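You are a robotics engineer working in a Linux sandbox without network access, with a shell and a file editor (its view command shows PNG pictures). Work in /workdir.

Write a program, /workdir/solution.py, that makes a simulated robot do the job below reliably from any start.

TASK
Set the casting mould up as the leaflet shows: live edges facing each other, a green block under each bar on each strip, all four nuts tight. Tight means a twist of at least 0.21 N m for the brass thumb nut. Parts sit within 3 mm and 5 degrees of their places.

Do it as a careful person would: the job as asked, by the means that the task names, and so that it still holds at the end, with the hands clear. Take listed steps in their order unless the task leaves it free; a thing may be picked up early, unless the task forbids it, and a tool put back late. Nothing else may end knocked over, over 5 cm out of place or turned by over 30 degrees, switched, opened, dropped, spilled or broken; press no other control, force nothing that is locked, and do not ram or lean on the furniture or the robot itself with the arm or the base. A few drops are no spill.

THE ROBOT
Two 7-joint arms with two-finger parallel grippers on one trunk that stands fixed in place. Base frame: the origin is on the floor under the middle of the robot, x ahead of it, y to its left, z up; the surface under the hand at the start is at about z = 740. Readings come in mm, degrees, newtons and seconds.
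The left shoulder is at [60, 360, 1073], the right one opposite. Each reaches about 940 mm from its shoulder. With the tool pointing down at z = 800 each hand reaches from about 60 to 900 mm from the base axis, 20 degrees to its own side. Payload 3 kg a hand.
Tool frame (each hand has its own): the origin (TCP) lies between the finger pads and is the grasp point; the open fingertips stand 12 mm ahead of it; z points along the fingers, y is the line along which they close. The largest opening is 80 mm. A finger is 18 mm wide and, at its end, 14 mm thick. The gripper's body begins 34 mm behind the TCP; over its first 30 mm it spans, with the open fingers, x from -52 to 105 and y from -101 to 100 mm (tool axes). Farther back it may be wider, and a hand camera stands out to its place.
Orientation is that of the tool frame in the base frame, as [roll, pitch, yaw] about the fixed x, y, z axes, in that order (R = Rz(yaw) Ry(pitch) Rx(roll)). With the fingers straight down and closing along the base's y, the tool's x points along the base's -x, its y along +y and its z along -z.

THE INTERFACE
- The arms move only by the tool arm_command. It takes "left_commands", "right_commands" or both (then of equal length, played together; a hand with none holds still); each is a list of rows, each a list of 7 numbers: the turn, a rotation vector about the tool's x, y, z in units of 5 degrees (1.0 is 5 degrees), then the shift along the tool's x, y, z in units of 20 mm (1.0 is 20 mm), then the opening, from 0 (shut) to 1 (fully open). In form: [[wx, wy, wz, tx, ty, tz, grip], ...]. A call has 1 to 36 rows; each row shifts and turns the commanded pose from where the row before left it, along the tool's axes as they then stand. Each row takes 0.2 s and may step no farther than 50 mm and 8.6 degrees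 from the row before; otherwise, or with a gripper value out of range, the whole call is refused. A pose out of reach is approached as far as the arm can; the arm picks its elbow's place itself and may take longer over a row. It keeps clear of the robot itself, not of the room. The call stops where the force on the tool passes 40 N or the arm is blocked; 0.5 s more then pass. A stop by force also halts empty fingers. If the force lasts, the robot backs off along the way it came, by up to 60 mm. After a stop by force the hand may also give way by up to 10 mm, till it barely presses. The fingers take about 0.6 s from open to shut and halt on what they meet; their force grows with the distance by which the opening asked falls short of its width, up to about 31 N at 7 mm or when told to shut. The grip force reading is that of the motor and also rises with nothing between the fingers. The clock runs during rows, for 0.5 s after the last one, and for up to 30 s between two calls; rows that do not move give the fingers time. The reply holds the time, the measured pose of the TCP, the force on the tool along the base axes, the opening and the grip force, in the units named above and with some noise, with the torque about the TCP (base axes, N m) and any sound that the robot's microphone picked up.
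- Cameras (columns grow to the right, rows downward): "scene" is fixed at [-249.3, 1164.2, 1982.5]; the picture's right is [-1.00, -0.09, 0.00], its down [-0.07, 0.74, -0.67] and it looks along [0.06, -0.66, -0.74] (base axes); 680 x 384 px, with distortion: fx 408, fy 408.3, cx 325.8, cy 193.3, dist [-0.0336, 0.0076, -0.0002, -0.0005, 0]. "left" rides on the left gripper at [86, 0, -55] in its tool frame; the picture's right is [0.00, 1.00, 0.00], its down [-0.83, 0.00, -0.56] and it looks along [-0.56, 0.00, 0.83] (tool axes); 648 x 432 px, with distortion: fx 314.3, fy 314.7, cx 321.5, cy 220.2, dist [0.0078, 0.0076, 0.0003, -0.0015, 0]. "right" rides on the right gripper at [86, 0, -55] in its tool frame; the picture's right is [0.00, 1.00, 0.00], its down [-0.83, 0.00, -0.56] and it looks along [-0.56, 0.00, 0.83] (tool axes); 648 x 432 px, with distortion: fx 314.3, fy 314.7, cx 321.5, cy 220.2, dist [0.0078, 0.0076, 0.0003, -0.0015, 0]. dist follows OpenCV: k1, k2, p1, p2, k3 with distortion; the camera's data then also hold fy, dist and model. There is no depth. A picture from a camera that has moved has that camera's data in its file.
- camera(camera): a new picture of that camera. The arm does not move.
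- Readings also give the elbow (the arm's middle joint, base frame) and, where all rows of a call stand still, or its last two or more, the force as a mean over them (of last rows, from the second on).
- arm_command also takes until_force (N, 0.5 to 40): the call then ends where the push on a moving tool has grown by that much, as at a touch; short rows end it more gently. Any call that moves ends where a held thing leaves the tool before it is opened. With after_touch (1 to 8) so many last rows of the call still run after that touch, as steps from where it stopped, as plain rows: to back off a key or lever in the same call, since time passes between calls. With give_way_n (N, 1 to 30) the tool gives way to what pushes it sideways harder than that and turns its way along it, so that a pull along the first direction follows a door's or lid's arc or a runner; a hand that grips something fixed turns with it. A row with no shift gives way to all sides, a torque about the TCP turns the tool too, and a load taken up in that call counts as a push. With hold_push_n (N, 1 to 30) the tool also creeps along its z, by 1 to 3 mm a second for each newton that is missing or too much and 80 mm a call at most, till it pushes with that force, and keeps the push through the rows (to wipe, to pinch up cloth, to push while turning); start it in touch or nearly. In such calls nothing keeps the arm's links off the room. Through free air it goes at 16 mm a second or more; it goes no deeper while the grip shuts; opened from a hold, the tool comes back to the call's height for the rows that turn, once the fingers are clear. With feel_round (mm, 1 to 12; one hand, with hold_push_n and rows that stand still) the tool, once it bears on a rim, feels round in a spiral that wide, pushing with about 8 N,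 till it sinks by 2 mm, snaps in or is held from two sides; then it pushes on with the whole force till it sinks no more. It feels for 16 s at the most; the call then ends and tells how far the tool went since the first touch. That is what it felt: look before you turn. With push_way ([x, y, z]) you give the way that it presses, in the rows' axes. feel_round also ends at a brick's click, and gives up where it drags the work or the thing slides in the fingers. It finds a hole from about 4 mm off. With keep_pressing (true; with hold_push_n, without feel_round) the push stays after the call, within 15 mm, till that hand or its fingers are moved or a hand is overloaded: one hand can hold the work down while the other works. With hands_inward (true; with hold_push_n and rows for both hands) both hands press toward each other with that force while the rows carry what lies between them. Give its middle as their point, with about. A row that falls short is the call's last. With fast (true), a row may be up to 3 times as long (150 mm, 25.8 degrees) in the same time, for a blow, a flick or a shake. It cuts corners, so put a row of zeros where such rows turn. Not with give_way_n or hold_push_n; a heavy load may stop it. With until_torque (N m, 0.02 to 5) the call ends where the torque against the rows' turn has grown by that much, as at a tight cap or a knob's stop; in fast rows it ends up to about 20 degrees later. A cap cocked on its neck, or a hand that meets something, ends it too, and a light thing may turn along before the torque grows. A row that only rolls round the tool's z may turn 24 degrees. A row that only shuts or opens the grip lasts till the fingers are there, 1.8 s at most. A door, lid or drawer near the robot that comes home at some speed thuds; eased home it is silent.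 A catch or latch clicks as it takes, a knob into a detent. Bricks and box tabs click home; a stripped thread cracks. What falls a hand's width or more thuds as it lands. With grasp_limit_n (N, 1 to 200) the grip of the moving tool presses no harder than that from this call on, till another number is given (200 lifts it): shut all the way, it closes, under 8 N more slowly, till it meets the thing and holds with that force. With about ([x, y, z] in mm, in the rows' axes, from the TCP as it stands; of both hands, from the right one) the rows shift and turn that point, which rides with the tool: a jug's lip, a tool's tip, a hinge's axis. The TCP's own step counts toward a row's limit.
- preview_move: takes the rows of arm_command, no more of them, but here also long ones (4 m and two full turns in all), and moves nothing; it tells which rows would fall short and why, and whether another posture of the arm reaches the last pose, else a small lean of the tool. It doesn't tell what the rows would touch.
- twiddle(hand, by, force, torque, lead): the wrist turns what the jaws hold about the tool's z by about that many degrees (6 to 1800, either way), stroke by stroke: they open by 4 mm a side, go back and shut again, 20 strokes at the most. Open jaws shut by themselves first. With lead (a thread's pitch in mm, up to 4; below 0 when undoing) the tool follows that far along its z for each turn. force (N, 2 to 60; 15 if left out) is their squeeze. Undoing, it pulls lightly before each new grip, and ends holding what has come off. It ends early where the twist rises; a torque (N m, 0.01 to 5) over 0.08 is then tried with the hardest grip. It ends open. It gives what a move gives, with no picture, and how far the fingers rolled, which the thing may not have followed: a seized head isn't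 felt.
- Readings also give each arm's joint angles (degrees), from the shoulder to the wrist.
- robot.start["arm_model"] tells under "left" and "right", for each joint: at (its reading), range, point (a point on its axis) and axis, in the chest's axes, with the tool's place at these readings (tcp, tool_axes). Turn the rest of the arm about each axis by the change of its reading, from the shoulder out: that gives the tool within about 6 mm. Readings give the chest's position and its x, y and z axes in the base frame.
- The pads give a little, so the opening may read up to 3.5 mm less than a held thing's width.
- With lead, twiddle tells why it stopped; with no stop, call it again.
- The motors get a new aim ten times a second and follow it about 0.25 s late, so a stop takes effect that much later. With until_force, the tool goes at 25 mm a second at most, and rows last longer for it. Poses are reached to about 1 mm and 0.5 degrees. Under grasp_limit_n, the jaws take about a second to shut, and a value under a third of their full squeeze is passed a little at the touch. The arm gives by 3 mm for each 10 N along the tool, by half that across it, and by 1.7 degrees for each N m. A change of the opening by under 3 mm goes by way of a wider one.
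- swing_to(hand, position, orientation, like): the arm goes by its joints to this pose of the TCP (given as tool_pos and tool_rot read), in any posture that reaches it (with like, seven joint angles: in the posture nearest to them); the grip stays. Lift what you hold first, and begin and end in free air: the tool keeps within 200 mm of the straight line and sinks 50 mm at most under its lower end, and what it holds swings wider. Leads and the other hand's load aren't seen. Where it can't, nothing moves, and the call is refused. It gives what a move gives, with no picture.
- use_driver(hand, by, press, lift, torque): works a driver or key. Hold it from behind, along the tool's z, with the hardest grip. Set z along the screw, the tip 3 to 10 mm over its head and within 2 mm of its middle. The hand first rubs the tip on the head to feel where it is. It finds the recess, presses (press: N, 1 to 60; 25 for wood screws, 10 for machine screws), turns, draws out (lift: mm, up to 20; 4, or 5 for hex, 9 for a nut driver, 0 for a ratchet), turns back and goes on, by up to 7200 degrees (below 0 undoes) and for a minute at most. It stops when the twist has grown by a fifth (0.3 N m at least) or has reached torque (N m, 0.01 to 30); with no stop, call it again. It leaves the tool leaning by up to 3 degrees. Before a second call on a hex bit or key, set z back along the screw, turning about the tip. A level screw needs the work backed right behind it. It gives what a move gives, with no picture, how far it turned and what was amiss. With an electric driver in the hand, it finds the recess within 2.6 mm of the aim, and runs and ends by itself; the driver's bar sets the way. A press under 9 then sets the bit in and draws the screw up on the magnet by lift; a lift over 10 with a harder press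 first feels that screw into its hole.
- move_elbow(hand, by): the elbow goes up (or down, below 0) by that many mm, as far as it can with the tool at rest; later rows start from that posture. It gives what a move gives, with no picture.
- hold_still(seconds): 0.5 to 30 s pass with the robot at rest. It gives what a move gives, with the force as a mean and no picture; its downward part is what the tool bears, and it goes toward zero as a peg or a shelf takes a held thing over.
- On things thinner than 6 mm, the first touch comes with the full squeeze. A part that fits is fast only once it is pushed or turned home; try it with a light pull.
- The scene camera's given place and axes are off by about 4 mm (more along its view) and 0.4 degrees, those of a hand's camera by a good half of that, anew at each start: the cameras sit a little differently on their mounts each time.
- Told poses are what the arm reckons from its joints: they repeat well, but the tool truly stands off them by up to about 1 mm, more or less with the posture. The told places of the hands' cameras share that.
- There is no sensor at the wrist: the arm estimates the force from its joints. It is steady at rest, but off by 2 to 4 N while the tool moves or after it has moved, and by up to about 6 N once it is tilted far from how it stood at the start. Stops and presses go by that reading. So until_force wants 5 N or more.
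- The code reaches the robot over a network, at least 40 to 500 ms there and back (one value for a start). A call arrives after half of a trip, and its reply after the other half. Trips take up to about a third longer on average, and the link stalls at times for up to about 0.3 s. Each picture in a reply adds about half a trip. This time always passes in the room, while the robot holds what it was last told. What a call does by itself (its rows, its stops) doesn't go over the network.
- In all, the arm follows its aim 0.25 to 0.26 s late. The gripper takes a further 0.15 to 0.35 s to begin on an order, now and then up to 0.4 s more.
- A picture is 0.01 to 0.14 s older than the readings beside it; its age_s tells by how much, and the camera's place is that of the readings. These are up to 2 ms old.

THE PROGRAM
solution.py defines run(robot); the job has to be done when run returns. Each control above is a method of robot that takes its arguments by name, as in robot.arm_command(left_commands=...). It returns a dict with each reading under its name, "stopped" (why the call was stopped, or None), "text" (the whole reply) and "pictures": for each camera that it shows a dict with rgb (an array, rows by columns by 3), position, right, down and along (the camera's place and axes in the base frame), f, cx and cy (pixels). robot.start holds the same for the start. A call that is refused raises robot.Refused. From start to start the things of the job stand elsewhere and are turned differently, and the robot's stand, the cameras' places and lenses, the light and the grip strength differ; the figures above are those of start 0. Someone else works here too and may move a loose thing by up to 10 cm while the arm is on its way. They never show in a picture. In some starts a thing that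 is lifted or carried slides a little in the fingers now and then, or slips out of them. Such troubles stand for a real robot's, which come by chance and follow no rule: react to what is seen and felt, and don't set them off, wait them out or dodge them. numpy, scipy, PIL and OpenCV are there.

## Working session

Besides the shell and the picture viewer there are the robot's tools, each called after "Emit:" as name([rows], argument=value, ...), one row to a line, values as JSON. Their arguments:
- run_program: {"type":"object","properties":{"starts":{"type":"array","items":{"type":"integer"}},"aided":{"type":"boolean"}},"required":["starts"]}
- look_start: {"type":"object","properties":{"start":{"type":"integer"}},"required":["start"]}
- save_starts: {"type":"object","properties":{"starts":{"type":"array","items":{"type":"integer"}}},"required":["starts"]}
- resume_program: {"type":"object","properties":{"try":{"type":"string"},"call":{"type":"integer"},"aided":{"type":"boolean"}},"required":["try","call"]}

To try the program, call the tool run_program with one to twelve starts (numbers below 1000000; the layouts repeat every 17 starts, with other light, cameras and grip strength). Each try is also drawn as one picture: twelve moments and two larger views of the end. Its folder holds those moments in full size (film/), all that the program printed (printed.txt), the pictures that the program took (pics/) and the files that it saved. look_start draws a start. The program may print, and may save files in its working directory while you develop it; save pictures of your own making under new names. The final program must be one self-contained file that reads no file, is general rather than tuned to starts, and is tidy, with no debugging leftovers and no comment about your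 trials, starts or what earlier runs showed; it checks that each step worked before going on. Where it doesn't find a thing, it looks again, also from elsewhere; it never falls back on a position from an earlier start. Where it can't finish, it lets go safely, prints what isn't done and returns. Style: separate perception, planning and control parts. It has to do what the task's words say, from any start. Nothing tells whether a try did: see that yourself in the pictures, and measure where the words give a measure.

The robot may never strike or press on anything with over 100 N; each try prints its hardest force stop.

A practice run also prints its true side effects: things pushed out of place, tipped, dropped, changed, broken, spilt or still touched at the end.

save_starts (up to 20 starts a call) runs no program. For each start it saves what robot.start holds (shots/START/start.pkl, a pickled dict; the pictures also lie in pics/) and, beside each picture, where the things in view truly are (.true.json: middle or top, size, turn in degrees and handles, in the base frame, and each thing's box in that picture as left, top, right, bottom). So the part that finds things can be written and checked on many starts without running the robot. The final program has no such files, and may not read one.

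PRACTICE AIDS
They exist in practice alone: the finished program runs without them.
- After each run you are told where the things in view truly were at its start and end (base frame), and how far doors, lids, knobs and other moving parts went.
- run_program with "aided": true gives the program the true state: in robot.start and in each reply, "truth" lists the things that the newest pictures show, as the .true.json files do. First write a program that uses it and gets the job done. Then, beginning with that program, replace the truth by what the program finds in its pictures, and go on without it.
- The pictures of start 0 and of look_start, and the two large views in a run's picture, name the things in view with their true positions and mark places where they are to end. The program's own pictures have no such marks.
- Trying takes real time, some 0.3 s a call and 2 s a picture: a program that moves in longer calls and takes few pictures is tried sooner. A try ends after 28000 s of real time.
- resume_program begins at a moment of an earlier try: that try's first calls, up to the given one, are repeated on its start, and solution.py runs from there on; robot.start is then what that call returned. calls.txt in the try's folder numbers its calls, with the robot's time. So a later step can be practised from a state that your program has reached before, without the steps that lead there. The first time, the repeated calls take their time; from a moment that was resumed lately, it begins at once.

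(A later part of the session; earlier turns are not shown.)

```bash
cd /workdir; cat src/60_skills.py
```

```text
# ======================================================================================
# Control, 2: moving about, and taking the pictures that perception needs
# ======================================================================================

PARKING = {side: shift(400, 520 * way, 1080) @ DOWN for side, way in (("left", 1), ("right", -1))}
BENCH_AREA = (180, -660), (1100, 860)
# Rounds of camera places over the bench: arm, x, y, and how far the camera is leant toward straight down.
SURVEYS = [
    [("left", 380, 520, 20), ("left", 600, 520, 10), ("left", 600, 200, 10), ("left", 380, 200, 20),
     ("right", 380, -330, 20), ("right", 600, -330, 10), ("right", 600, 20, 10), ("right", 380, 20, 20)],
    [("left", 420, 660, 26), ("left", 620, 620, 10), ("left", 660, 340, 8), ("left", 420, 340, 26),
     ("right", 420, -440, 26), ("right", 660, -400, 8), ("right", 620, -100, 10), ("right", 420, -100, 26)],
]
SURVEY_HEIGHT = 1130.0
SWING_HEIGHT = 1020.0


class Workplace:
    """The two arms and the scene that they share."""

    def __init__(self, robot):
        self.arms = {side: Arm(robot, side) for side in SHOULDERS}
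        self.scene = Scene()

    def travel(self, arm, goal, then=None):
        """Bring an arm to a pose, with the other one out of the way unless it offers a part.
        `then` must be in reach from there."""
        other = self.arms[OTHER_SIDE[arm.side]]
        if not other.load and goal is not PARKING[arm.side]:
            self.park(other)
        if arm.contorted:
            self.unwind(arm)
        path = route(self.scene.points(arm.load), arm.side, arm.aim, arm.twist, goal, arm.boxes)
        if not path or not arm.reaches(*path, *([] if then is None else [then])):
            self.scene.refused.append((arm.side, goal if then is None else then))
            raise NoWay(f"the {arm.side} arm has no way to its goal")
        arm.glide(*path)

    def try_travel(self, arm, goal):
        try:
            self.travel(arm, goal)
        except NoWay:
            return False
        return True

    @staticmethod
    def unwind(arm):
        """Rise well clear of the bench and take up the usual posture again, if the joints find a way to it."""
        arm.move(raised(arm.aim, max(0.0, SWING_HEIGHT - arm.pose[2, 3])), step=25.0)
        if arm.pose[2, 3] < SWING_HEIGHT - 90:
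            raise Trouble(f"the {arm.side} arm can't rise")
        x, y = np.clip(arm.pose[0, 3], 420, 560), arm.pose[1, 3]
        for point in ((x, y, SWING_HEIGHT + 40), (x, y, SWING_HEIGHT + 120), (600, 0.8 * y, SWING_HEIGHT + 80)):
            if arm.swing(shift(*point) @ DOWN):
                break

    def park(self, arm):
        if distance(arm.aim, PARKING[arm.side]) > 5.0:
            self.travel(arm, PARKING[arm.side])

    def views_of(self, arm, target, distances, count, apart, taken=(), toward=()):
        """Pictures of a point from directions that are well apart."""
        candidates, taken, views = viewpoints(self.scene, arm.side, target, distances), list(taken), []
        for _ in range(count + 4):
            if len(views) == count or not candidates:
                break
            pose = next_viewpoint(candidates, target, taken, [arm.aim, *toward], apart)
            candidates = [candidate for candidate in candidates if candidate[1] is not pose]
            if self.try_travel(arm, pose):
                taken.append(pose)
                views.append(arm.look())
        return views

    def nearest_arm(self, point):
        """The arm that is at work if it can look at the point, else the one on that side."""
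        def remoteness(arm):
            parked = distance(arm.aim, PARKING[arm.side]) < 5.0
            return max(650.0, np.linalg.norm((point - SHOULDERS[arm.side])[:2])) + 100 * parked
        return min(self.arms.values(), key=remoteness)

    def survey(self, places):
        views = []
        for side, x, y, lean in places:
            pose = turn(y=lean) @ DOWN
            pose = within_reach(side, shift(*((x, y, SURVEY_HEIGHT) - (pose @ CAMERA)[:3, 3])) @ pose)
            if self.try_travel(self.arms[side], pose):
                views.append(self.arms[side].look())
        return views

    def explore(self):
        """Find the base, calibrate both cameras on it, and find the parts and the obstacles."""
        scene, views = self.scene, []
        for places in SURVEYS:
            views += self.survey(places)
            for arm in self.arms.values():
                if arm.own(views):
                    arm.mount.gains = white_balance(arm.own(views))
            if scene.base is None and not self.find_base(views):
                continue
            self.find_missing(views, Plan(*BENCH_AREA, 3.0))
            scene.bench = Bench(views, Plan(*BENCH_AREA, 4.0), scene.things())
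            if not scene.missing():
                return
        if scene.base is None:
            raise Trouble("the base is not in sight")

    def find_base(self, views):
        """Find the base and make both arms agree on its place."""
        scene, arms = self.scene, [self.arms["right"], self.arms["left"]]
        for fit in search("base", views, Plan(*BENCH_AREA, 5.0), [], 2, levels=(TABLE_Z,))[:2]:
            scene.base = raised(fit.pose, TABLE_Z + PLATE - fit.pose[2, 3]) @ turn(z=180 * (fit.pose[0, 1] < 0))
            scene.bench = Bench(views, Plan(*BENCH_AREA, 4.0), scene.things())
            places = [scene.base[:3, 3].copy() for arm in arms if self.calibrate(arm, views)]
            if len(places) == len(arms):
                scene.base[:3, 3] = np.mean(places, axis=0)
                for arm, place in zip(arms, places):
                    arm.add_bias(scene.base[:3, 3] - place, views)
                return True
        scene.base = None
        return False

    def calibrate(self, arm, survey):
        """Fit the camera's seat on the hand to pictures of the base from all round, near and far."""
        views = self.views_of(arm, self.scene.base[:3, 3], (270, 320), 3, 38.0) + arm.own(survey)
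        fit = fit_shape("base", self.scene.base, views, (5, 5, 0.6, 0.05, 0.05, 3), 8.0, mount=arm.mount)
        arm.mount.calibrated = fit.support > 0.4
        if arm.mount.calibrated:
            self.scene.base = fit.pose
        else:
            arm.mount.correction = np.eye(4)
        return arm.mount.calibrated

    def find_missing(self, views, plan, thorough=False):
        """Search the views for parts that the scene lacks; thoroughly, also faint ones, fallen over or on the mould.
        Where a close look has failed before, only a sure find counts."""
        scene = self.scene
        levels = (TABLE_Z, TABLE_Z + BOARD_HEIGHT)
        if thorough:
            levels += tuple(TABLE_Z + PLATE + z for z in (0, 24, 36, 58))
        for kind in ("long wall", "short wall", "red strip", "yellow strip", "bar", "block", "nut"):
            if not scene.missing()[kind]:
                continue
            for fit in search(kind, views, plan, scene.things(), scene.missing()[kind], levels, thorough):
                doubted = any(distance(fit.pose, pose) < 25 for pose in scene.false_finds)
                sure = fit.score > SURE_SCORE.get(kind, 0.42) + 0.1 * (doubted and kind not in SURE_SCORE)
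                if scene.missing()[kind] and (sure or thorough and not doubted and fit.score > FAINT_SCORE.get(kind, 0.3)):
                    scene.parts.append(Part(kind, scene.grounded(kind, fit.pose), vouched=doubted))

    def find_again(self, part):
        """Look for a part that is not where it was thought to be: around there, then everywhere."""
        scene, point = self.scene, np.r_[part.pose[:2, 3], TABLE_Z + 20]
        scene.parts.remove(part)
        scene.false_finds.append(part.pose)
        views = self.views_of(self.nearest_arm(point), point, (320, 260), 3, 35.0)
        if views:
            self.track_base(views)
            self.find_missing(views, Plan(point[:2] - 270, point[:2] + 270, 3.0), thorough=True)
        if scene.missing()[part.kind]:
            self.look_everywhere()

    def look_everywhere(self):
        views = []
        for places in SURVEYS:
            if self.scene.missing():
                views += self.survey(places)
                self.find_missing(views, Plan(*BENCH_AREA, 3.0), thorough=True)

    def look_again(self, part):
        """Take a fresh, close look at a part."""
        self.update(part, self.views_of(self.nearest_arm(part.pose[:3, 3]), part.pose[:3, 3], (220, 280, 340), 2, 35.0))

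    def update(self, part, views):
        scene = self.scene
        if scene.is_over_base(part.pose):
            self.require_base(views)
        if fit := confirm(part.kind, part.pose, views, scene.things(part)):
            part.pose = scene.grounded(part.kind, fit.pose)
        elif not part.vouched:
            part.slot, part.lost = None, True
            raise Trouble(f"a {part.kind} is not where it was")

    def track_base(self, views):
        """Update the base's pose, and with it that of the parts on it; False if it doesn't show there."""
        fit = refit_base(self.scene.base, views, self.scene.things()[1:])
        if fit:
            self.scene.move_base(fit.pose)
        return bool(fit)

    def require_base(self, views):
        if not self.track_base(views):
            self.scene.base_lost = True
            raise Trouble("the base doesn't show where it was")

    def find_base_again(self):
        """Look for the base, with all that is on it, around where it last was."""
        scene, last = self.scene, self.scene.base
        views = self.views_of(self.nearest_arm(last[:3, 3]), last[:3, 3], (380, 330), 3, 30.0)
        load = [(part.kind, inverse(last) @ part.pose) for part in scene.parts if part.slot]
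        fit = search_laden_base(last, load, views)
        if not fit:
            raise Trouble("the base is not in sight")
        scene.move_base(fit.pose)
        scene.base_lost = False

    def inspect(self):
        """Look at the mould and free the slots of parts that don't sit right. Where that happens
        for a second time, what lies under the part is in doubt too."""
        scene = self.scene
        views = self.views_of(self.nearest_arm(scene.base[:3, 3]), scene.base[:3, 3] + 20 * UP, (250, 300), 2, 42.0)
        self.require_base(views)
        misfits = []
        for part in scene.parts:
            if not part.slot or part.kind == "nut" or scene.covers(part):
                continue
            if fit := confirm(part.kind, part.pose, views, scene.things(part)):
                part.pose = fit.pose
            if not fit or not sits_right(scene.base, part, part.slot):
                self.look_again(part)
            if not sits_right(scene.base, part, part.slot):
                print(f"a {part.kind} doesn't sit right")
                misfits.append(part.slot)
                part.slot = None
        scene.shaken = any(slot in scene.misfits for slot in misfits)
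        scene.misfits += misfits
        self.inspect_strips(views)

    def inspect_strips(self, views):
        """A long wall may push its strip aside as it goes in. Then both are laid once more."""
        scene = self.scene
        for strip in [part for part in scene.parts if part.slot in STEPS[0] and part not in scene.relaid]:
            covers = scene.covers(strip)
            if [part.kind for part in covers] != ["long wall"]:
                continue
            if fit := confirm(strip.kind, strip.pose, views, scene.things(strip)):
                strip.pose = fit.pose
            if is_pushed_aside(scene.base, strip):
                print(f"a {strip.kind} has been pushed aside")
                scene.relaid.append(strip)
                strip.slot = covers[0].slot = None


# ======================================================================================
# Control, 3: taking, seating and tightening parts
# ======================================================================================

THREAD_PITCH = 1.25
TIGHT_TWIST = 0.21
SNUG = 1.0
NUT_FACET, STROKE = 45.0, 270.0
LIGHT_GRIP = 9.0
HAUL_STROKE = 45.0
SEARCH_RINGS = [(-radius * math.cos(angle), -radius * math.sin(angle), 0.4 * (i % 3 - 1)) for radius, count in ((1.7, 6), (2.8, 9))
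                for i, angle in enumerate((np.arange(count) + 0.5) * 2 * np.pi / count)]


class Handler:
    """What the hands do with a part."""

    def __init__(self, workplace):
        self.place, self.scene = workplace, workplace.scene

    def look_closely(self, transfer):
        """See the part from the side and from right above its grasp."""
        arm, part = self.place.arms[transfer.side], transfer.part
        above = within_reach(arm.side, raised(transfer.grasp, 62.0))
        distances = (170, 220) if part.kind in ROUND else (230, 280)
        views = self.place.views_of(arm, part.pose[:3, 3], distances, 1, 25.0, taken=[above], toward=[above])
        self.place.travel(arm, above, then=transfer.grasp)
        views.append(arm.look())
        self.place.update(part, views)
        if self.scene.stud_of(part):
            raise Trouble("a nut turns out to be on a stud")

    def pick(self, transfer):
        arm, part, grasp = self.place.arms[transfer.side], transfer.part, transfer.grasp
        part.vouched = False
        arm.open_to(transfer.source.opening)
        if distance(arm.aim, grasp) > 90 or angle_between(arm.aim, grasp) > 10:
            self.place.travel(arm, within_reach(arm.side, raised(grasp, 62.0)), then=grasp)
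        arm.glide(backed(grasp, 35.0))
        if arm.lower(grasp) > 2.5:
            self.scene.refused.append((arm.side, grasp))
            raise Trouble(f"the hand met something on its way down to a {part.kind}")
        arm.take(part, transfer.source.pose, transfer.hold)
        if not arm.move(raised(arm.aim, 12.0), raised(arm.aim, 35.0), step=12.0):
            raise Trouble(f"lifting a {part.kind} failed: {arm.stopped}")

    def hand_over(self, giver, meeting):
        """Pass the held part to the other hand, and return that hand."""
        part, taker = giver.load, self.place.arms[OTHER_SIDE[giver.side]]
        self.place.travel(giver, meeting.pose @ giver.hold.pose)
        aside, back, tool = relay_approach(part.pose @ meeting.relay.pose)
        self.place.travel(taker, aside, then=tool)
        taker.grip = (meeting.relay.width + 24) / FULL_OPENING
        taker.glide(back)
        fit = fit_shape(part.kind, part.pose, [taker.look()], (3, 3, 3, 1.5, 2, 2), 7.0)
        pose = fit.pose if fit.support > 0.4 else part.pose
        tool = pose @ meeting.relay.pose
        taker.glide(tool @ shift(z=-25))
        if not taker.move(tool, step=5.0, until_force=TOUCH):
            raise Trouble(f"the {taker.side} hand met something on its way to a {part.kind}")
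        taker.take(part, pose, meeting.relay)
        self.withdraw(giver)
        return taker

    def withdraw(self, arm):
        """Leave the part to the other hand."""
        arm.open_to(min(FULL_OPENING, arm.width + 24))
        arm.glide(*relay_approach(arm.aim)[1::-1])
        arm.grip = 1.0
        self.place.park(arm)

    def check_hold(self, arm, view):
        """Measure how the part lies in the fingers now."""
        part = arm.load
        fit = fit_held(part.kind, part.pose, view, [("base", self.scene.base)])
        if not arm.holds_width(arm.hold.width) or fit.support < (0.15 if part.hard_to_see else 0.33):
            part.hard_to_see = True
            raise Trouble(f"a {part.kind} is not in the fingers as it should be")
        part.pose, arm.hold = fit.pose, replace(arm.hold, pose=inverse(fit.pose) @ arm.pose)

    def aim_at(self, arm, slot, seat):
        """The tool pose that puts the held part at `seat` (on the base), by a fresh picture of both."""
        view = arm.look()
        self.check_hold(arm, view)
        self.place.require_base([view])
        tool = seated_tool(slot.kind, self.scene.base @ seat, arm.hold)
        points = self.scene.points(arm.load)
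        if not slot_goals(self.scene, slot.kind, [slot], arm.hold) or clearance(
                points, hand_boxes(arm.hold.width + RELEASE_PLAY), tool, stretch=3.0) < -2.0:
            raise Trouble(f"a {slot.kind} has slid too far in the fingers")
        return tool

    def seat(self, arm, goal):
        """Carry the held part to its slot and work it in."""
        slot, scene = goal.slot, self.scene
        seat = inverse(scene.base) @ goal.pose
        depth = THREAD_START if slot.kind == "nut" else 0.0
        tool = goal.pose @ arm.hold.pose
        over_studs = scene.base[2, 3] + STUD_TOP + 14 - lowest(slot.kind, goal.pose)
        self.place.travel(arm, within_reach(arm.side, raised(tool, over_studs)), then=tool)
        tool = self.aim_at(arm, slot, seat)
        close = max(slot.entry + 8, 38.0 if slot.kind == "long wall" else 22.0)
        if over_studs > close + 10:
            arm.glide(raised(tool, arm.aim[2, 3] - tool[2, 3]), raised(tool, close))
            tool = self.aim_at(arm, slot, seat)
        if slot.kind == "long wall":
            outward = shift(*(2.0 * goal.pose[:3, 1]))
            arm.glide(raised(outward @ tool, close))
            arm.lower(raised(outward @ tool, slot.entry + 3.5), gently=0.0)
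        if arm.aim[2, 3] - tool[2, 3] < close + 15:
            arm.move(raised(tool, arm.aim[2, 3] - tool[2, 3]))
        self.work_in(arm, slot, raised(tool, depth))
        part = arm.load
        part.slot = slot
        part.pose = raised(scene.base @ seat, depth)
        arm.load = None
        if slot.kind == "nut":
            arm.close(LIGHT_GRIP)
            self.screw(arm, part)
        self.let_go(arm)

    def work_in(self, arm, slot, tool):
        """Lower the part; where it rides on an edge, rub it round under a light push till it drops in.
        A part that stays just above its place is left to settle, and to be judged by eye."""
        slack = 1.5 if slot.kind == "long wall" else 3.5
        free = arm.torque
        gap = arm.lower(raised(tool, -1.0), gently=12.0 if slot.entry < 20 else slot.entry + 4) - 1.0
        riding_end = math.copysign(1.0, np.cross(UP, arm.torque - free) @ tool[:3, 0])
        lengthwise = [(-2.8 * riding_end, 0.0, 0.0)] if slot.kind == "long wall" else []
        centre, steps = tool, iter(lengthwise + SEARCH_RINGS if slot.entry else ())
        while gap > slack and arm.holds_width(arm.hold.width):
            step = next(steps, None)
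            if step is None:
                break
            arm.press_along(shift(*(centre[:3, :2] @ step[:2] * (1, 1, 0))) @ centre @ turn(z=step[2]), TOUCH)
            before, gap = gap, arm.pose[2, 3] - tool[2, 3]
            if gap > slack and before - gap > 3.5:
                centre, steps = raised(arm.aim, -gap), iter(SEARCH_RINGS)
                gap = arm.lower(raised(centre, -1.0), gently=12.0) - 1.0
        if gap > slot.safe or not arm.holds_width(arm.hold.width):
            raise Trouble(f"a {slot.kind} won't go into its place")
        if gap > slack:
            arm.move(raised(centre, gap))

    def screw(self, arm, nut):
        """Run a held nut down its stud and, if the bar's other end is held too, draw it tight."""
        while self.scene.height_of(nut) > SNUG + 0.05:
            self.stroke(arm, nut, LIGHT_GRIP, (self.scene.height_of(nut) - SNUG) * 360 / THREAD_PITCH)
        nut.run_down = True
        if self.scene.is_due(nut):
            self.draw_tight(arm, nut)

    def stroke(self, arm, nut, force, most, pace=23.0):
        """Turn a nut by up to `most` degrees, after a fresh grip if the wrist has little way left."""
        if arm.wound < 40.0 - STROKE / 2:
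            back = NUT_FACET * math.floor((STROKE / 2 + 12 - arm.wound) / NUT_FACET)
            arm.regrip(NUT_WIDTH + 10, -back, arm.aim[2, 3] - (nut.pose @ holds("nut")[0].pose)[2, 3], LIGHT_GRIP)
            if force > LIGHT_GRIP and not arm.stopped:
                arm.close(force)
        way = arm.wound + STROKE / 2
        if arm.stopped or way < 20.0 or not arm.holds_width(NUT_WIDTH) or not arm.roll(min(most, way), pace):
            raise Trouble("the fingers have lost a nut on its stud")
        nut.pose = raised(nut.pose, -min(most, way) * THREAD_PITCH / 360)

    def draw_tight(self, arm, nut):
        """Turn a nut with the firmest grip till its knurls have twice forced the fingers apart,
        which is the most that they can do, and measure the twist."""
        arm.close()
        narrowest, slips = arm.width, 0
        while slips < 2:
            if self.scene.height_of(nut) < -3.0:
                raise Trouble("a nut doesn't get tight")
            self.stroke(arm, nut, STRONGEST_GRIP, 2 * NUT_FACET / 3, pace=7.5)
            slipped = arm.width > narrowest + 0.6
            narrowest, slips = arm.width if slipped else min(narrowest, arm.width), slips + slipped
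        nut.twist = self.measure_twist(arm, nut)
        if nut.twist < TIGHT_TWIST:
            arm.close()
            nut.twist = self.measure_twist(arm, nut)
        nut.tight = True

    def measure_twist(self, arm, nut):
        """Turn on over one knurl in small steps and open the fingers. Returns the highest twist that was read
        at rest, as a mean of two steps, over what the open hand reads."""
        loaded, idle = [], []
        for _ in range(12):
            self.stroke(arm, nut, STRONGEST_GRIP, NUT_FACET / 10)
            loaded.append(arm.torque[2])
        for _ in range(4):
            arm.open_to(NUT_WIDTH + 8)
            idle.append(arm.torque[2])
        return np.convolve(loaded, (0.5, 0.5), "valid").max() - np.mean(idle)

    def resume_nut(self, nut):
        """Take hold of a nut that is loose on its stud and go on turning it."""
        scene = self.scene
        self.place.look_again(nut)
        if scene.stud_of(nut) is not nut.slot:
            nut.slot, nut.run_down = None, False
            raise Trouble("a nut is not on its stud")
        seat, height = scene.base @ nut.slot.pose, scene.height_of(nut)
        nut.pose = raised(seat, np.clip(height, -0.5, THREAD_START))
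        regrip = plan_regrip(scene, nut)
        if not regrip:
            scene.refused.clear()
            raise Trouble("a nut is out of reach")
        arm, tool = self.place.arms[regrip[0]], regrip[1]
        self.place.travel(arm, raised(tool, 35.0), then=tool)
        self.place.track_base([arm.look()])
        arm.open_to(44.0)
        arm.lower(shift(*(scene.base @ nut.slot.pose - seat)[:3, 3]) @ tool)
        arm.close(LIGHT_GRIP)
        if nut.run_down and height < SNUG + 2.0:
            self.draw_tight(arm, nut)
        else:
            self.screw(arm, nut)
        self.let_go(arm)

    def haul(self, target):
        """Pull the base some way toward the robot by one of its studs."""
        scene = self.scene
        grip = plan_haul(scene)
        if not grip:
            raise Trouble("the base is out of reach")
        arm, tool = self.place.arms[grip[0]], grip[1]
        pull = shift(max(-HAUL_STROKE, target[0, 3] - scene.base[0, 3]))
        self.place.travel(arm, raised(tool, 45.0), then=tool)
        arm.open_to(STUD_HOLD.width + 30)
        if arm.lower(tool) > 2.5:
            raise Trouble("the hand met something on its way down to a stud")
        arm.close(LIGHT_GRIP)
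        arm.close()
        if not arm.holds_width(STUD_HOLD.width):
            raise Trouble("the fingers missed a stud")
        arm.move(pull @ arm.aim, step=6.0, rest=1)
        scene.move_base(shift(*(arm.pose - tool)[:2, 3]) @ scene.base)
        scene.base_lost = True
        arm.open_to(STUD_HOLD.width + 20)
        self.let_go(arm)

    def put_down(self, arm, goal):
        """Set the held part down on a free spot."""
        part = arm.load
        tool = goal.pose @ arm.hold.pose
        self.place.travel(arm, within_reach(arm.side, raised(tool, 25.0)), then=tool)
        arm.lower(raised(tool, -3.0))
        level = lowest(part.kind, goal.pose)
        rest = upright(part.pose) if tilt(part.pose) < 45 else part.pose
        self.let_go(arm)
        part.pose = raised(rest, level - lowest(part.kind, rest))

    def let_go(self, arm):
        """Open a little and rise clear."""
        arm.open_to(min(FULL_OPENING, arm.width + RELEASE_PLAY + 1))
        arm.move(backed(arm.aim, 15.0), within_reach(arm.side, backed(arm.aim, 50.0)), step=18.0)
        arm.grip = 1.0
```

```bash
cd /workdir; d=$(ls -d */035*117* 2>/dev/null || find . -maxdepth 3 -type d -name '*117*' | head -3); echo $d; for x in $d; do ls $x | head; cat $x/printed.txt | head -50; wc -l $x/calls.txt; done; cat src/50_arm.py | head -220
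```

```text
runs/035_start117
calls.txt
film
film.png
pics
printed.txt
solution.py
the right arm was stopped: stopped in row 2 (right hand): the held thing left the tool; the commanded pose is now the measured one
the left arm was stopped: stopped in row 8 (left hand): the held thing left the tool; the commanded pose is now the measured one
the fingers have lost a nut on its stud
the right arm was stopped: stopped in row 7 (right hand): the held thing left the tool; the commanded pose is now the measured one
the fingers have lost a nut on its stud
a nut doesn't get tight
a nut doesn't get tight
the fingers have lost a nut on its stud
a nut is not where it was
a nut is not where it was
the hand met something on its way down to a nut
the base doesn't show where it was
a nut is not where it was
a nut is not where it was
a nut is not where it was
the fingers have lost a nut on its stud
the base doesn't show where it was
the fingers have lost a nut on its stud
a nut is not on its stud
there is no way to take a nut
the fingers have lost a nut on its stud
Twist of the nuts in N m: 0.38
Not done, still to be placed or tightened: nut, nut, nut
963 runs/035_start117/calls.txt

# ======================================================================================
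# Control, 1: one arm with its gripper and camera
# ======================================================================================

TOUCH = 7.0
STRONGEST_GRIP = 200.0


class Trouble(Exception):
    """A step didn't go as planned."""


class NoWay(Trouble):
    """A move is out of reach or blocked; nothing has moved."""


def rows_between(poses, grip, step=48.0, angle=8.3):
    """Rows of arm_command that lead through the poses, from the first one on."""
    rows = []
    for start, end in zip(poses, poses[1:]):
        twist = rotation_vector(inverse(start) @ end)
        count = max(1, math.ceil(max(distance(start, end) / step, np.linalg.norm(twist) / angle)))
        for i in range(count):
            axes = (start @ turn(*(twist * i / count)))[:3, :3]
            rows.append([*(twist / count / 5), *(axes.T @ (end[:3, 3] - start[:3, 3]) / count / 20), grip])
    return np.array(rows).tolist()


def roll_rows(angle, pace, grip):
    count = max(1, math.ceil(abs(angle) / pace))
    return [[0, 0, angle / count / 5, 0, 0, 0, grip]] * count


class Arm:
    """`pose` is where the tool is measured to be, `aim` where it was last sent.
    `load` is the part between the fingers and `hold` how they hold it."""

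    def __init__(self, robot, side):
        self.robot, self.side = robot, side
        self.mount = Mount()
        self.grip = 1.0
        self.load, self.hold = None, None
        self.read(robot.start)
        self.aim = self.pose

    def read(self, reply):
        self.pose = shift(*(reply[f"{self.side}_tool_pos"] + self.mount.bias))
        self.pose[:3, :3] = Rotation.from_euler("xyz", reply[f"{self.side}_tool_rot"], degrees=True).as_matrix()
        self.force = np.array(reply[f"{self.side}_force"], float)
        self.torque = np.array(reply[f"{self.side}_torque"], float)
        self.width = reply[f"{self.side}_width"]
        self.joints = np.array(reply[f"{self.side}_joint angles"], float)
        self.stopped = reply.get("stopped")
        self.short = "out of reach" in reply.get("text", "")
        if self.load:
            self.load.pose = self.pose @ inverse(self.hold.pose)

    @property
    def wound(self):
        """How far the last joint stands from the middle of its range, anticlockwise from above."""
        return (self.joints[6] + 45.0) * (1 if self.side == "left" else -1)

    @property
    def twist(self):
        return twist_and_lean(self.side, self.aim, self.wound)[0]

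    @property
    def lags(self):
        return distance(self.aim, self.pose) > 6.0 or angle_between(self.aim, self.pose) > 4.0

    @property
    def contorted(self):
        """Whether the elbow or the forearm has swung far round, or the tool has not followed its aim.
        With an empty hand, an elbow that has merely strayed to one side counts too."""
        strayed = abs(self.wound - self.twist) > 34 + 0.8 * wrist_swivel(self.side, self.aim) or abs(self.joints[0]) > 120
        return ((np.abs(self.joints[[0, 2, 4]]) > (145, 120, 110)).any() or distance(self.aim, self.pose) > 6.0
                or strayed and not self.load)

    @property
    def boxes(self):
        return hand_boxes(self.width, self.load and (self.load.kind, inverse(self.hold.pose)))

    def send(self, rows, end, **options):
        """Play the rows, which end at the given pose; False if something stopped the arm."""
        for first in range(0, len(rows), 36):
            self.read(self.robot.arm_command(**{f"{self.side}_commands": rows[first:first + 36]}, **options))
            if self.stopped:
                break
        self.aim = self.pose if self.stopped else end
        return not self.stopped

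    def move(self, *poses, step=48.0, rest=0, **options):
        rows = rows_between([self.aim, *poses] + [poses[-1]] * rest, self.grip, step)
        return self.send(rows, poses[-1], **options)

    def glide(self, *poses):
        """Move through free air and come to rest."""
        if not self.move(*poses, rest=1) or self.lags and not self.move(self.aim, rest=2):
            raise Trouble(f"the {self.side} arm was stopped: {self.stopped}")
        if self.lags:
            raise Trouble(f"the {self.side} arm fell short")
        if not self.short:
            position = self.pose[:3, 3] + np.clip(self.aim[:3, 3] - self.pose[:3, 3], -0.7, 0.7)
            self.aim = turn(*np.clip(rotation_vector(self.aim @ inverse(self.pose)), -0.35, 0.35)) @ self.pose
            self.aim[:3, 3] = position

    def swing(self, pose):
        """Go by the joints to a pose high in the air, with the elbow up and the wrist unwound; False if refused."""
        angles = Rotation.from_matrix(pose[:3, :3]).as_euler("xyz", degrees=True)
        posture = [-azimuth(self.side, pose[:3, 3]), -15, 0, 135, 0, 60, 0]
        try:
            self.read(self.robot.swing_to(hand=self.side, position=pose[:3, 3].tolist(), orientation=angles.tolist(),
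                                          like=posture))
        except self.robot.Refused:
            return False
        self.aim = self.pose
        return True

    def reaches(self, *poses):
        samples = poses[::-4][::-1]
        rows = rows_between([self.aim, *samples], self.grip, 400.0, 60.0)
        return "every row is in reach" in self.robot.preview_move(**{f"{self.side}_commands": rows})["text"]

    def lower(self, goal, gently=8.0):
        """Go straight to the goal, slowly at the end, unless something is touched first.
        Returns how far above the goal the tool stands."""
        back = self.aim[:3, 3] - goal[:3, 3]
        near = shift(*(unit(back) * min(gently, np.linalg.norm(back)))) @ goal
        rows = rows_between([self.aim, near], self.grip, 5.0) + rows_between([near, goal], self.grip, 2.0)
        self.send(rows, goal, until_force=TOUCH)
        return self.pose[2, 3] - goal[2, 3]

    def press_along(self, pose, force):
        """Slide level to above the pose while pressing down, so that a part can drop into its seat."""
        level = raised(pose, self.aim[2, 3] - pose[2, 3])
        self.move(level, step=1.0, rest=2, hold_push_n=force, push_way=(self.aim[:3, :3].T @ -UP).tolist())
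        self.aim = raised(self.aim, self.pose[2, 3] - self.aim[2, 3])

    def roll(self, angle, pace=23.0, **options):
        """Turn about the tool's own axis, by at most `pace` degrees a row; False if stopped."""
        return self.send(roll_rows(angle, pace, self.grip), self.aim @ turn(z=angle), **options)

    def regrip(self, width, angle, drop, force):
        """Open to a width, roll by an angle, go down by `drop` and shut again."""
        grip, self.grip = width / FULL_OPENING, 0.0
        rows = [[0] * 6 + [grip], *roll_rows(angle, 23.0, grip), [0] * 5 + [drop / 20, grip], [0] * 6 + [grip], [0] * 7]
        return self.send(rows, self.aim @ turn(z=angle) @ shift(z=drop), grasp_limit_n=force)

    def open_to(self, width):
        self.load = None
        self.grip = float(np.clip(width / FULL_OPENING, 0.0, 1.0))
        self.move(self.aim)

    def close(self, force=STRONGEST_GRIP):
        self.grip = 0.0
        self.move(self.aim, grasp_limit_n=force)

    def holds_width(self, width):
        return -5.0 < self.width - width < 3.5

    def take(self, part, pose, hold):
        """Shut the fingers on a part that has this pose; they centre it between them."""
        self.close()
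        if not self.holds_width(hold.width):
            raise Trouble(f"the fingers missed a {part.kind}")
        taken = inverse(pose) @ self.pose
        self.load, self.hold = part, replace(hold, pose=taken @ shift(y=(inverse(taken) @ hold.pose)[1, 3]))

    def look(self):
        picture = self.robot.camera(camera=self.side)["pictures"][self.side]
        return View(picture, self.pose, self.width, self.mount)

    def own(self, views):
        """Those of the views that this arm's camera took."""
        return [view for view in views if view.mount is self.mount]

    def add_bias(self, bias, views):
        """Shift all places that this arm tells, also in the views that it has taken already."""
        self.mount.bias = self.mount.bias + bias
        self.pose, self.aim = shift(*bias) @ self.pose, shift(*bias) @ self.aim
        for view in self.own(views):
            view.told, view.tool = shift(*bias) @ view.told, shift(*bias) @ view.tool
```

```bash
cd /workdir/runs/035_start117; cut -c1-230 calls.txt | sed -n 548,680p
```

```text
548 898.5 s arm_command
549 899.9 s arm_command
550 904.8 s arm_command
551 906.1 s arm_command
552 907.6 s arm_command
553 909.1 s arm_command
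554 910.5 s arm_command
555 912.0 s arm_command
556 913.4 s arm_command
557 914.9 s arm_command
558 916.3 s arm_command
559 921.2 s arm_command
560 922.6 s arm_command
561 924.0 s arm_command
562 925.5 s arm_command
563 927.0 s arm_command
564 928.2 s arm_command
565 929.5 s arm_command
566 929.8 s preview_move
567 931.8 s arm_command
568 931.9 s camera
569 932.2 s preview_move
570 935.6 s arm_command
571 935.8 s camera
572 937.3 s preview_move
573 938.9 s arm_command
574 939.1 s camera
575 940.6 s arm_command
576 943.5 s arm_command
577 945.5 s arm_command
578 946.9 s arm_command
579 948.3 s arm_command
580 949.8 s arm_command
581 951.2 s arm_command
582 952.7 s arm_command
583 954.2 s arm_command
584 955.7 s arm_command
585 957.2 s arm_command
586 958.6 s arm_command
587 963.7 s arm_command
588 965.1 s arm_command
589 966.5 s arm_command
590 968.0 s arm_command
591 969.4 s arm_command
592 970.9 s arm_command
593 972.4 s arm_command
594 973.8 s arm_command
595 975.3 s arm_command
596 980.5 s arm_command
597 981.8 s arm_command
598 983.3 s arm_command
599 984.7 s arm_command
600 986.9 s arm_command
601 988.4 s arm_command
602 989.8 s arm_command
603 991.3 s arm_command
604 992.7 s arm_command
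605 994.2 s arm_command
606 1000.0 s arm_command
607 1001.6 s arm_command
608 1003.1 s arm_command
609 1004.5 s arm_command
610 1006.0 s arm_command
611 1007.4 s arm_command
612 1008.9 s arm_command
613 1010.3 s arm_command
614 1011.8 s arm_command
615 1013.0 s arm_command
616 1014.3 s arm_command
617 1014.6 s preview_move
618 1017.6 s arm_command
619 1017.8 s camera
620 1018.0 s preview_move
621 1021.5 s arm_command
622 1021.6 s camera
623 1023.0 s preview_move
624 1025.9 s arm_command
625 1026.0 s camera
626 1027.4 s arm_command
627 1030.3 s arm_command
628 1032.5 s arm_command
629 1033.9 s arm_command
630 1035.3 s arm_command
631 1036.8 s arm_command
632 1038.2 s arm_command
633 1039.7 s arm_command
634 1041.1 s arm_command
635 1042.6 s arm_command
636 1043.4 s arm_command
637 1044.3 s arm_command
638 1045.1 s arm_command
639 1046.0 s arm_command
640 1046.8 s arm_command
641 1047.7 s arm_command
642 1048.5 s arm_command
643 1049.4 s arm_command
644 1050.2 s arm_command
645 1055.1 s arm_command
646 1056.5 s arm_command
647 1057.4 s arm_command
648 1058.2 s arm_command
649 1059.1 s arm_command
650 1060.6 s arm_command
651 1061.5 s arm_command
652 1062.4 s arm_command
653 1063.2 s arm_command
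654 1064.5 s arm_command
655 1065.7 s arm_command
656 1066.0 s preview_move
657 1068.0 s arm_command
658 1068.2 s camera
659 1068.5 s preview_move
660 1071.9 s arm_command
661 1072.0 s camera
662 1074.6 s preview_move
663 1078.2 s arm_command
664 1078.4 s camera
665 1080.0 s arm_command
666 1082.8 s arm_command
667 1084.8 s arm_command
668 1087.4 s arm_command
669 1088.4 s arm_command
670 1089.7 s arm_command
671 1090.0 s preview_move
672 1091.8 s arm_command
673 1092.0 s camera
674 1092.2 s preview_move
675 1095.7 s arm_command
676 1095.9 s camera
677 1096.5 s preview_move
678 1097.9 s arm_command
679 1098.1 s camera
680 1098.3 s preview_move
```

```bash
cd /workdir; cat runs/035_start123/printed.txt; wc -l runs/035_start1*/calls.txt; ls runs/035_start117/pics | tr '\n' ' ' | cut -c1-3000; for d in runs/035_start1*; do echo $d $(stat -c %y $d/printed.txt | cut -c12-19) $(ls $d/pics/*.png | wc -l); done
```

```text
a red strip is not where it was
a long wall doesn't sit right
a long wall doesn't sit right
a red strip doesn't sit right
there is no way to take a red strip
a red strip has been pushed aside
there is no way to take a red strip
a long wall doesn't sit right
Not done, still to be placed or tightened: long wall, short wall, short wall, block, block, block, block, bar, bar, nut, nut, nut, nut
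   701 runs/035_start112/calls.txt
   708 runs/035_start113/calls.txt
   633 runs/035_start114/calls.txt
   667 runs/035_start115/calls.txt
   736 runs/035_start116/calls.txt
   963 runs/035_start117/calls.txt
   682 runs/035_start118/calls.txt
   707 runs/035_start119/calls.txt
   689 runs/035_start120/calls.txt
   748 runs/035_start121/calls.txt
   688 runs/035_start122/calls.txt
   546 runs/035_start123/calls.txt
  8468 total
000_left.json 000_left.png 000_right.json 000_right.png 000_scene.json 000_scene.png 006_left.json 006_left.png 009_left.json 009_left.png 013_left.json 013_left.png 016_left.json 016_left.png 022_right.json 022_right.png 025_right.json 025_right.png 029_right.json 029_right.png 033_right.json 033_right.png 037_right.json 037_right.png 040_right.json 040_right.png 044_right.json 044_right.png 050_left.json 050_left.png 054_left.json 054_left.png 057_left.json 057_left.png 064_right.json 064_right.png 068_right.json 068_right.png 078_right.json 078_right.png 080_right.json 080_right.png 088_right.json 088_right.png 092_right.json 092_right.png 1001_right.json 1001_right.png 1004_right.json 1004_right.png 1007_right.json 1007_right.png 1010_right.json 1010_right.png 1014_right.json 1014_right.png 101_right.json 101_right.png 104_right.json 104_right.png 112_right.json 112_right.png 115_right.json 115_right.png 121_left.json 121_left.png 124_left.json 124_left.png 134_left.json 134_left.png 136_left.json 136_left.png 150_right.json 150_right.png 153_right.json 153_right.png 162_right.json 162_right.png 164_right.json 164_right.png 174_right.json 174_right.png 177_right.json 177_right.png 180_right.json 180_right.png 184_right.json 184_right.png 193_right.json 193_right.png 195_right.json 195_right.png 205_left.json 205_left.png 208_left.json 208_left.png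 217_left.json 217_left.png 219_left.json 219_left.png 227_left.json 227_left.png 230_left.json 230_left.png 235_right.json 235_right.png 239_right.json 239_right.png 247_right.json 247_right.png 249_right.json 249_right.png 257_right.json 257_right.png 260_right.json 260_right.png 269_right.json 269_right.png 271_right.json 271_right.png 278_right.json 278_right.png 281_right.json 281_right.png 290_right.json 290_right.png 292_right.json 292_right.png 300_right.json 300_right.png 303_right.json 303_right.png 311_right.json 311_right.png 313_right.json 313_right.png 321_right.json 321_right.png 324_right.json 324_right.png 327_right.json 327_right.png 330_right.json 330_right.png 344_right.json 344_right.png 347_right.json 347_right.png 350_right.json 350_right.png 354_right.json 354_right.png 357_right.json 357_right.png 365_right.json 365_right.png 373_right.json 373_right.png 376_right.json 376_right.png 384_right.json 384_right.png 392_right.json 392_right.png 395_right.json 395_right.png 400_left.json 400_left.png 403_left.json 403_left.png 417_left.json 417_left.png 420_left.json 420_left.png 423_left.json 423_left.png 427_left.json 427_left.png 430_left.json 430_left.png 438_left.json 438_left.png 449_left.json 449_left.png 452_left.json 452_left.png 457_right.json 457_right.png 478_left.json 478_left.png 481_left.json 481_left.png 491_left.json 491_left.png 523_right.json 523_right.png 526_right.json 526_right.png 539_right.json 539_right.png 542_right.json 542_right.png 545_right.json 545_right.png 549_right.json 549_right.png 552_right.json 552_right.png 562_right.json 562_right.png 572_rig
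runs/035_start112 17:41:45 103
runs/035_start113 17:40:10 102
runs/035_start114 17:35:36 95
runs/035_start115 17:37:44 99
runs/035_start116 17:49:50 114
runs/035_start117 17:46:51 185
runs/035_start118 17:36:35 101
runs/035_start119 17:41:07 107
runs/035_start120 17:37:28 100
runs/035_start121 17:41:14 113
runs/035_start122 17:45:02 107
runs/035_start123 17:13:57 106
```

```bash
cd /workdir/runs/035_start117/pics; ls *.png | awk -F_ '$1>=520 && $1<=800' | tr '\n' ' '; python3 -c "
from PIL import Image
import glob
fs=sorted([f for f in glob.glob('*.png') if 545<=int(f.split('_')[0])<=700], key=lambda f:int(f.split('_')[0]))[:9]
print(fs)
W=Image.new('RGB',(648*3,432*3))
for i,f in enumerate(fs):
    W.paste(Image.open(f),(648*(i%3),432*(i//3)))
W.save('/tmp/n117.png')
"
```

```text
523_right.png 526_right.png 539_right.png 542_right.png 545_right.png 549_right.png 552_right.png 562_right.png 572_right.png 575_right.png 579_right.png 620_right.png 623_right.png 626_right.png 673_right.png 676_right.png 679_right.png 713_right.png 716_right.png 719_right.png 728_right.png 731_right.png 734_right.png 737_right.png 740_right.png 744_right.png 747_right.png 752_right.png 755_right.png 758_right.png 765_left.png 768_left.png 782_left.png 787_left.png 799_right.png ['545_right.png', '549_right.png', '552_right.png', '562_right.png', '572_right.png', '575_right.png', '579_right.png', '620_right.png', '623_right.png']
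```

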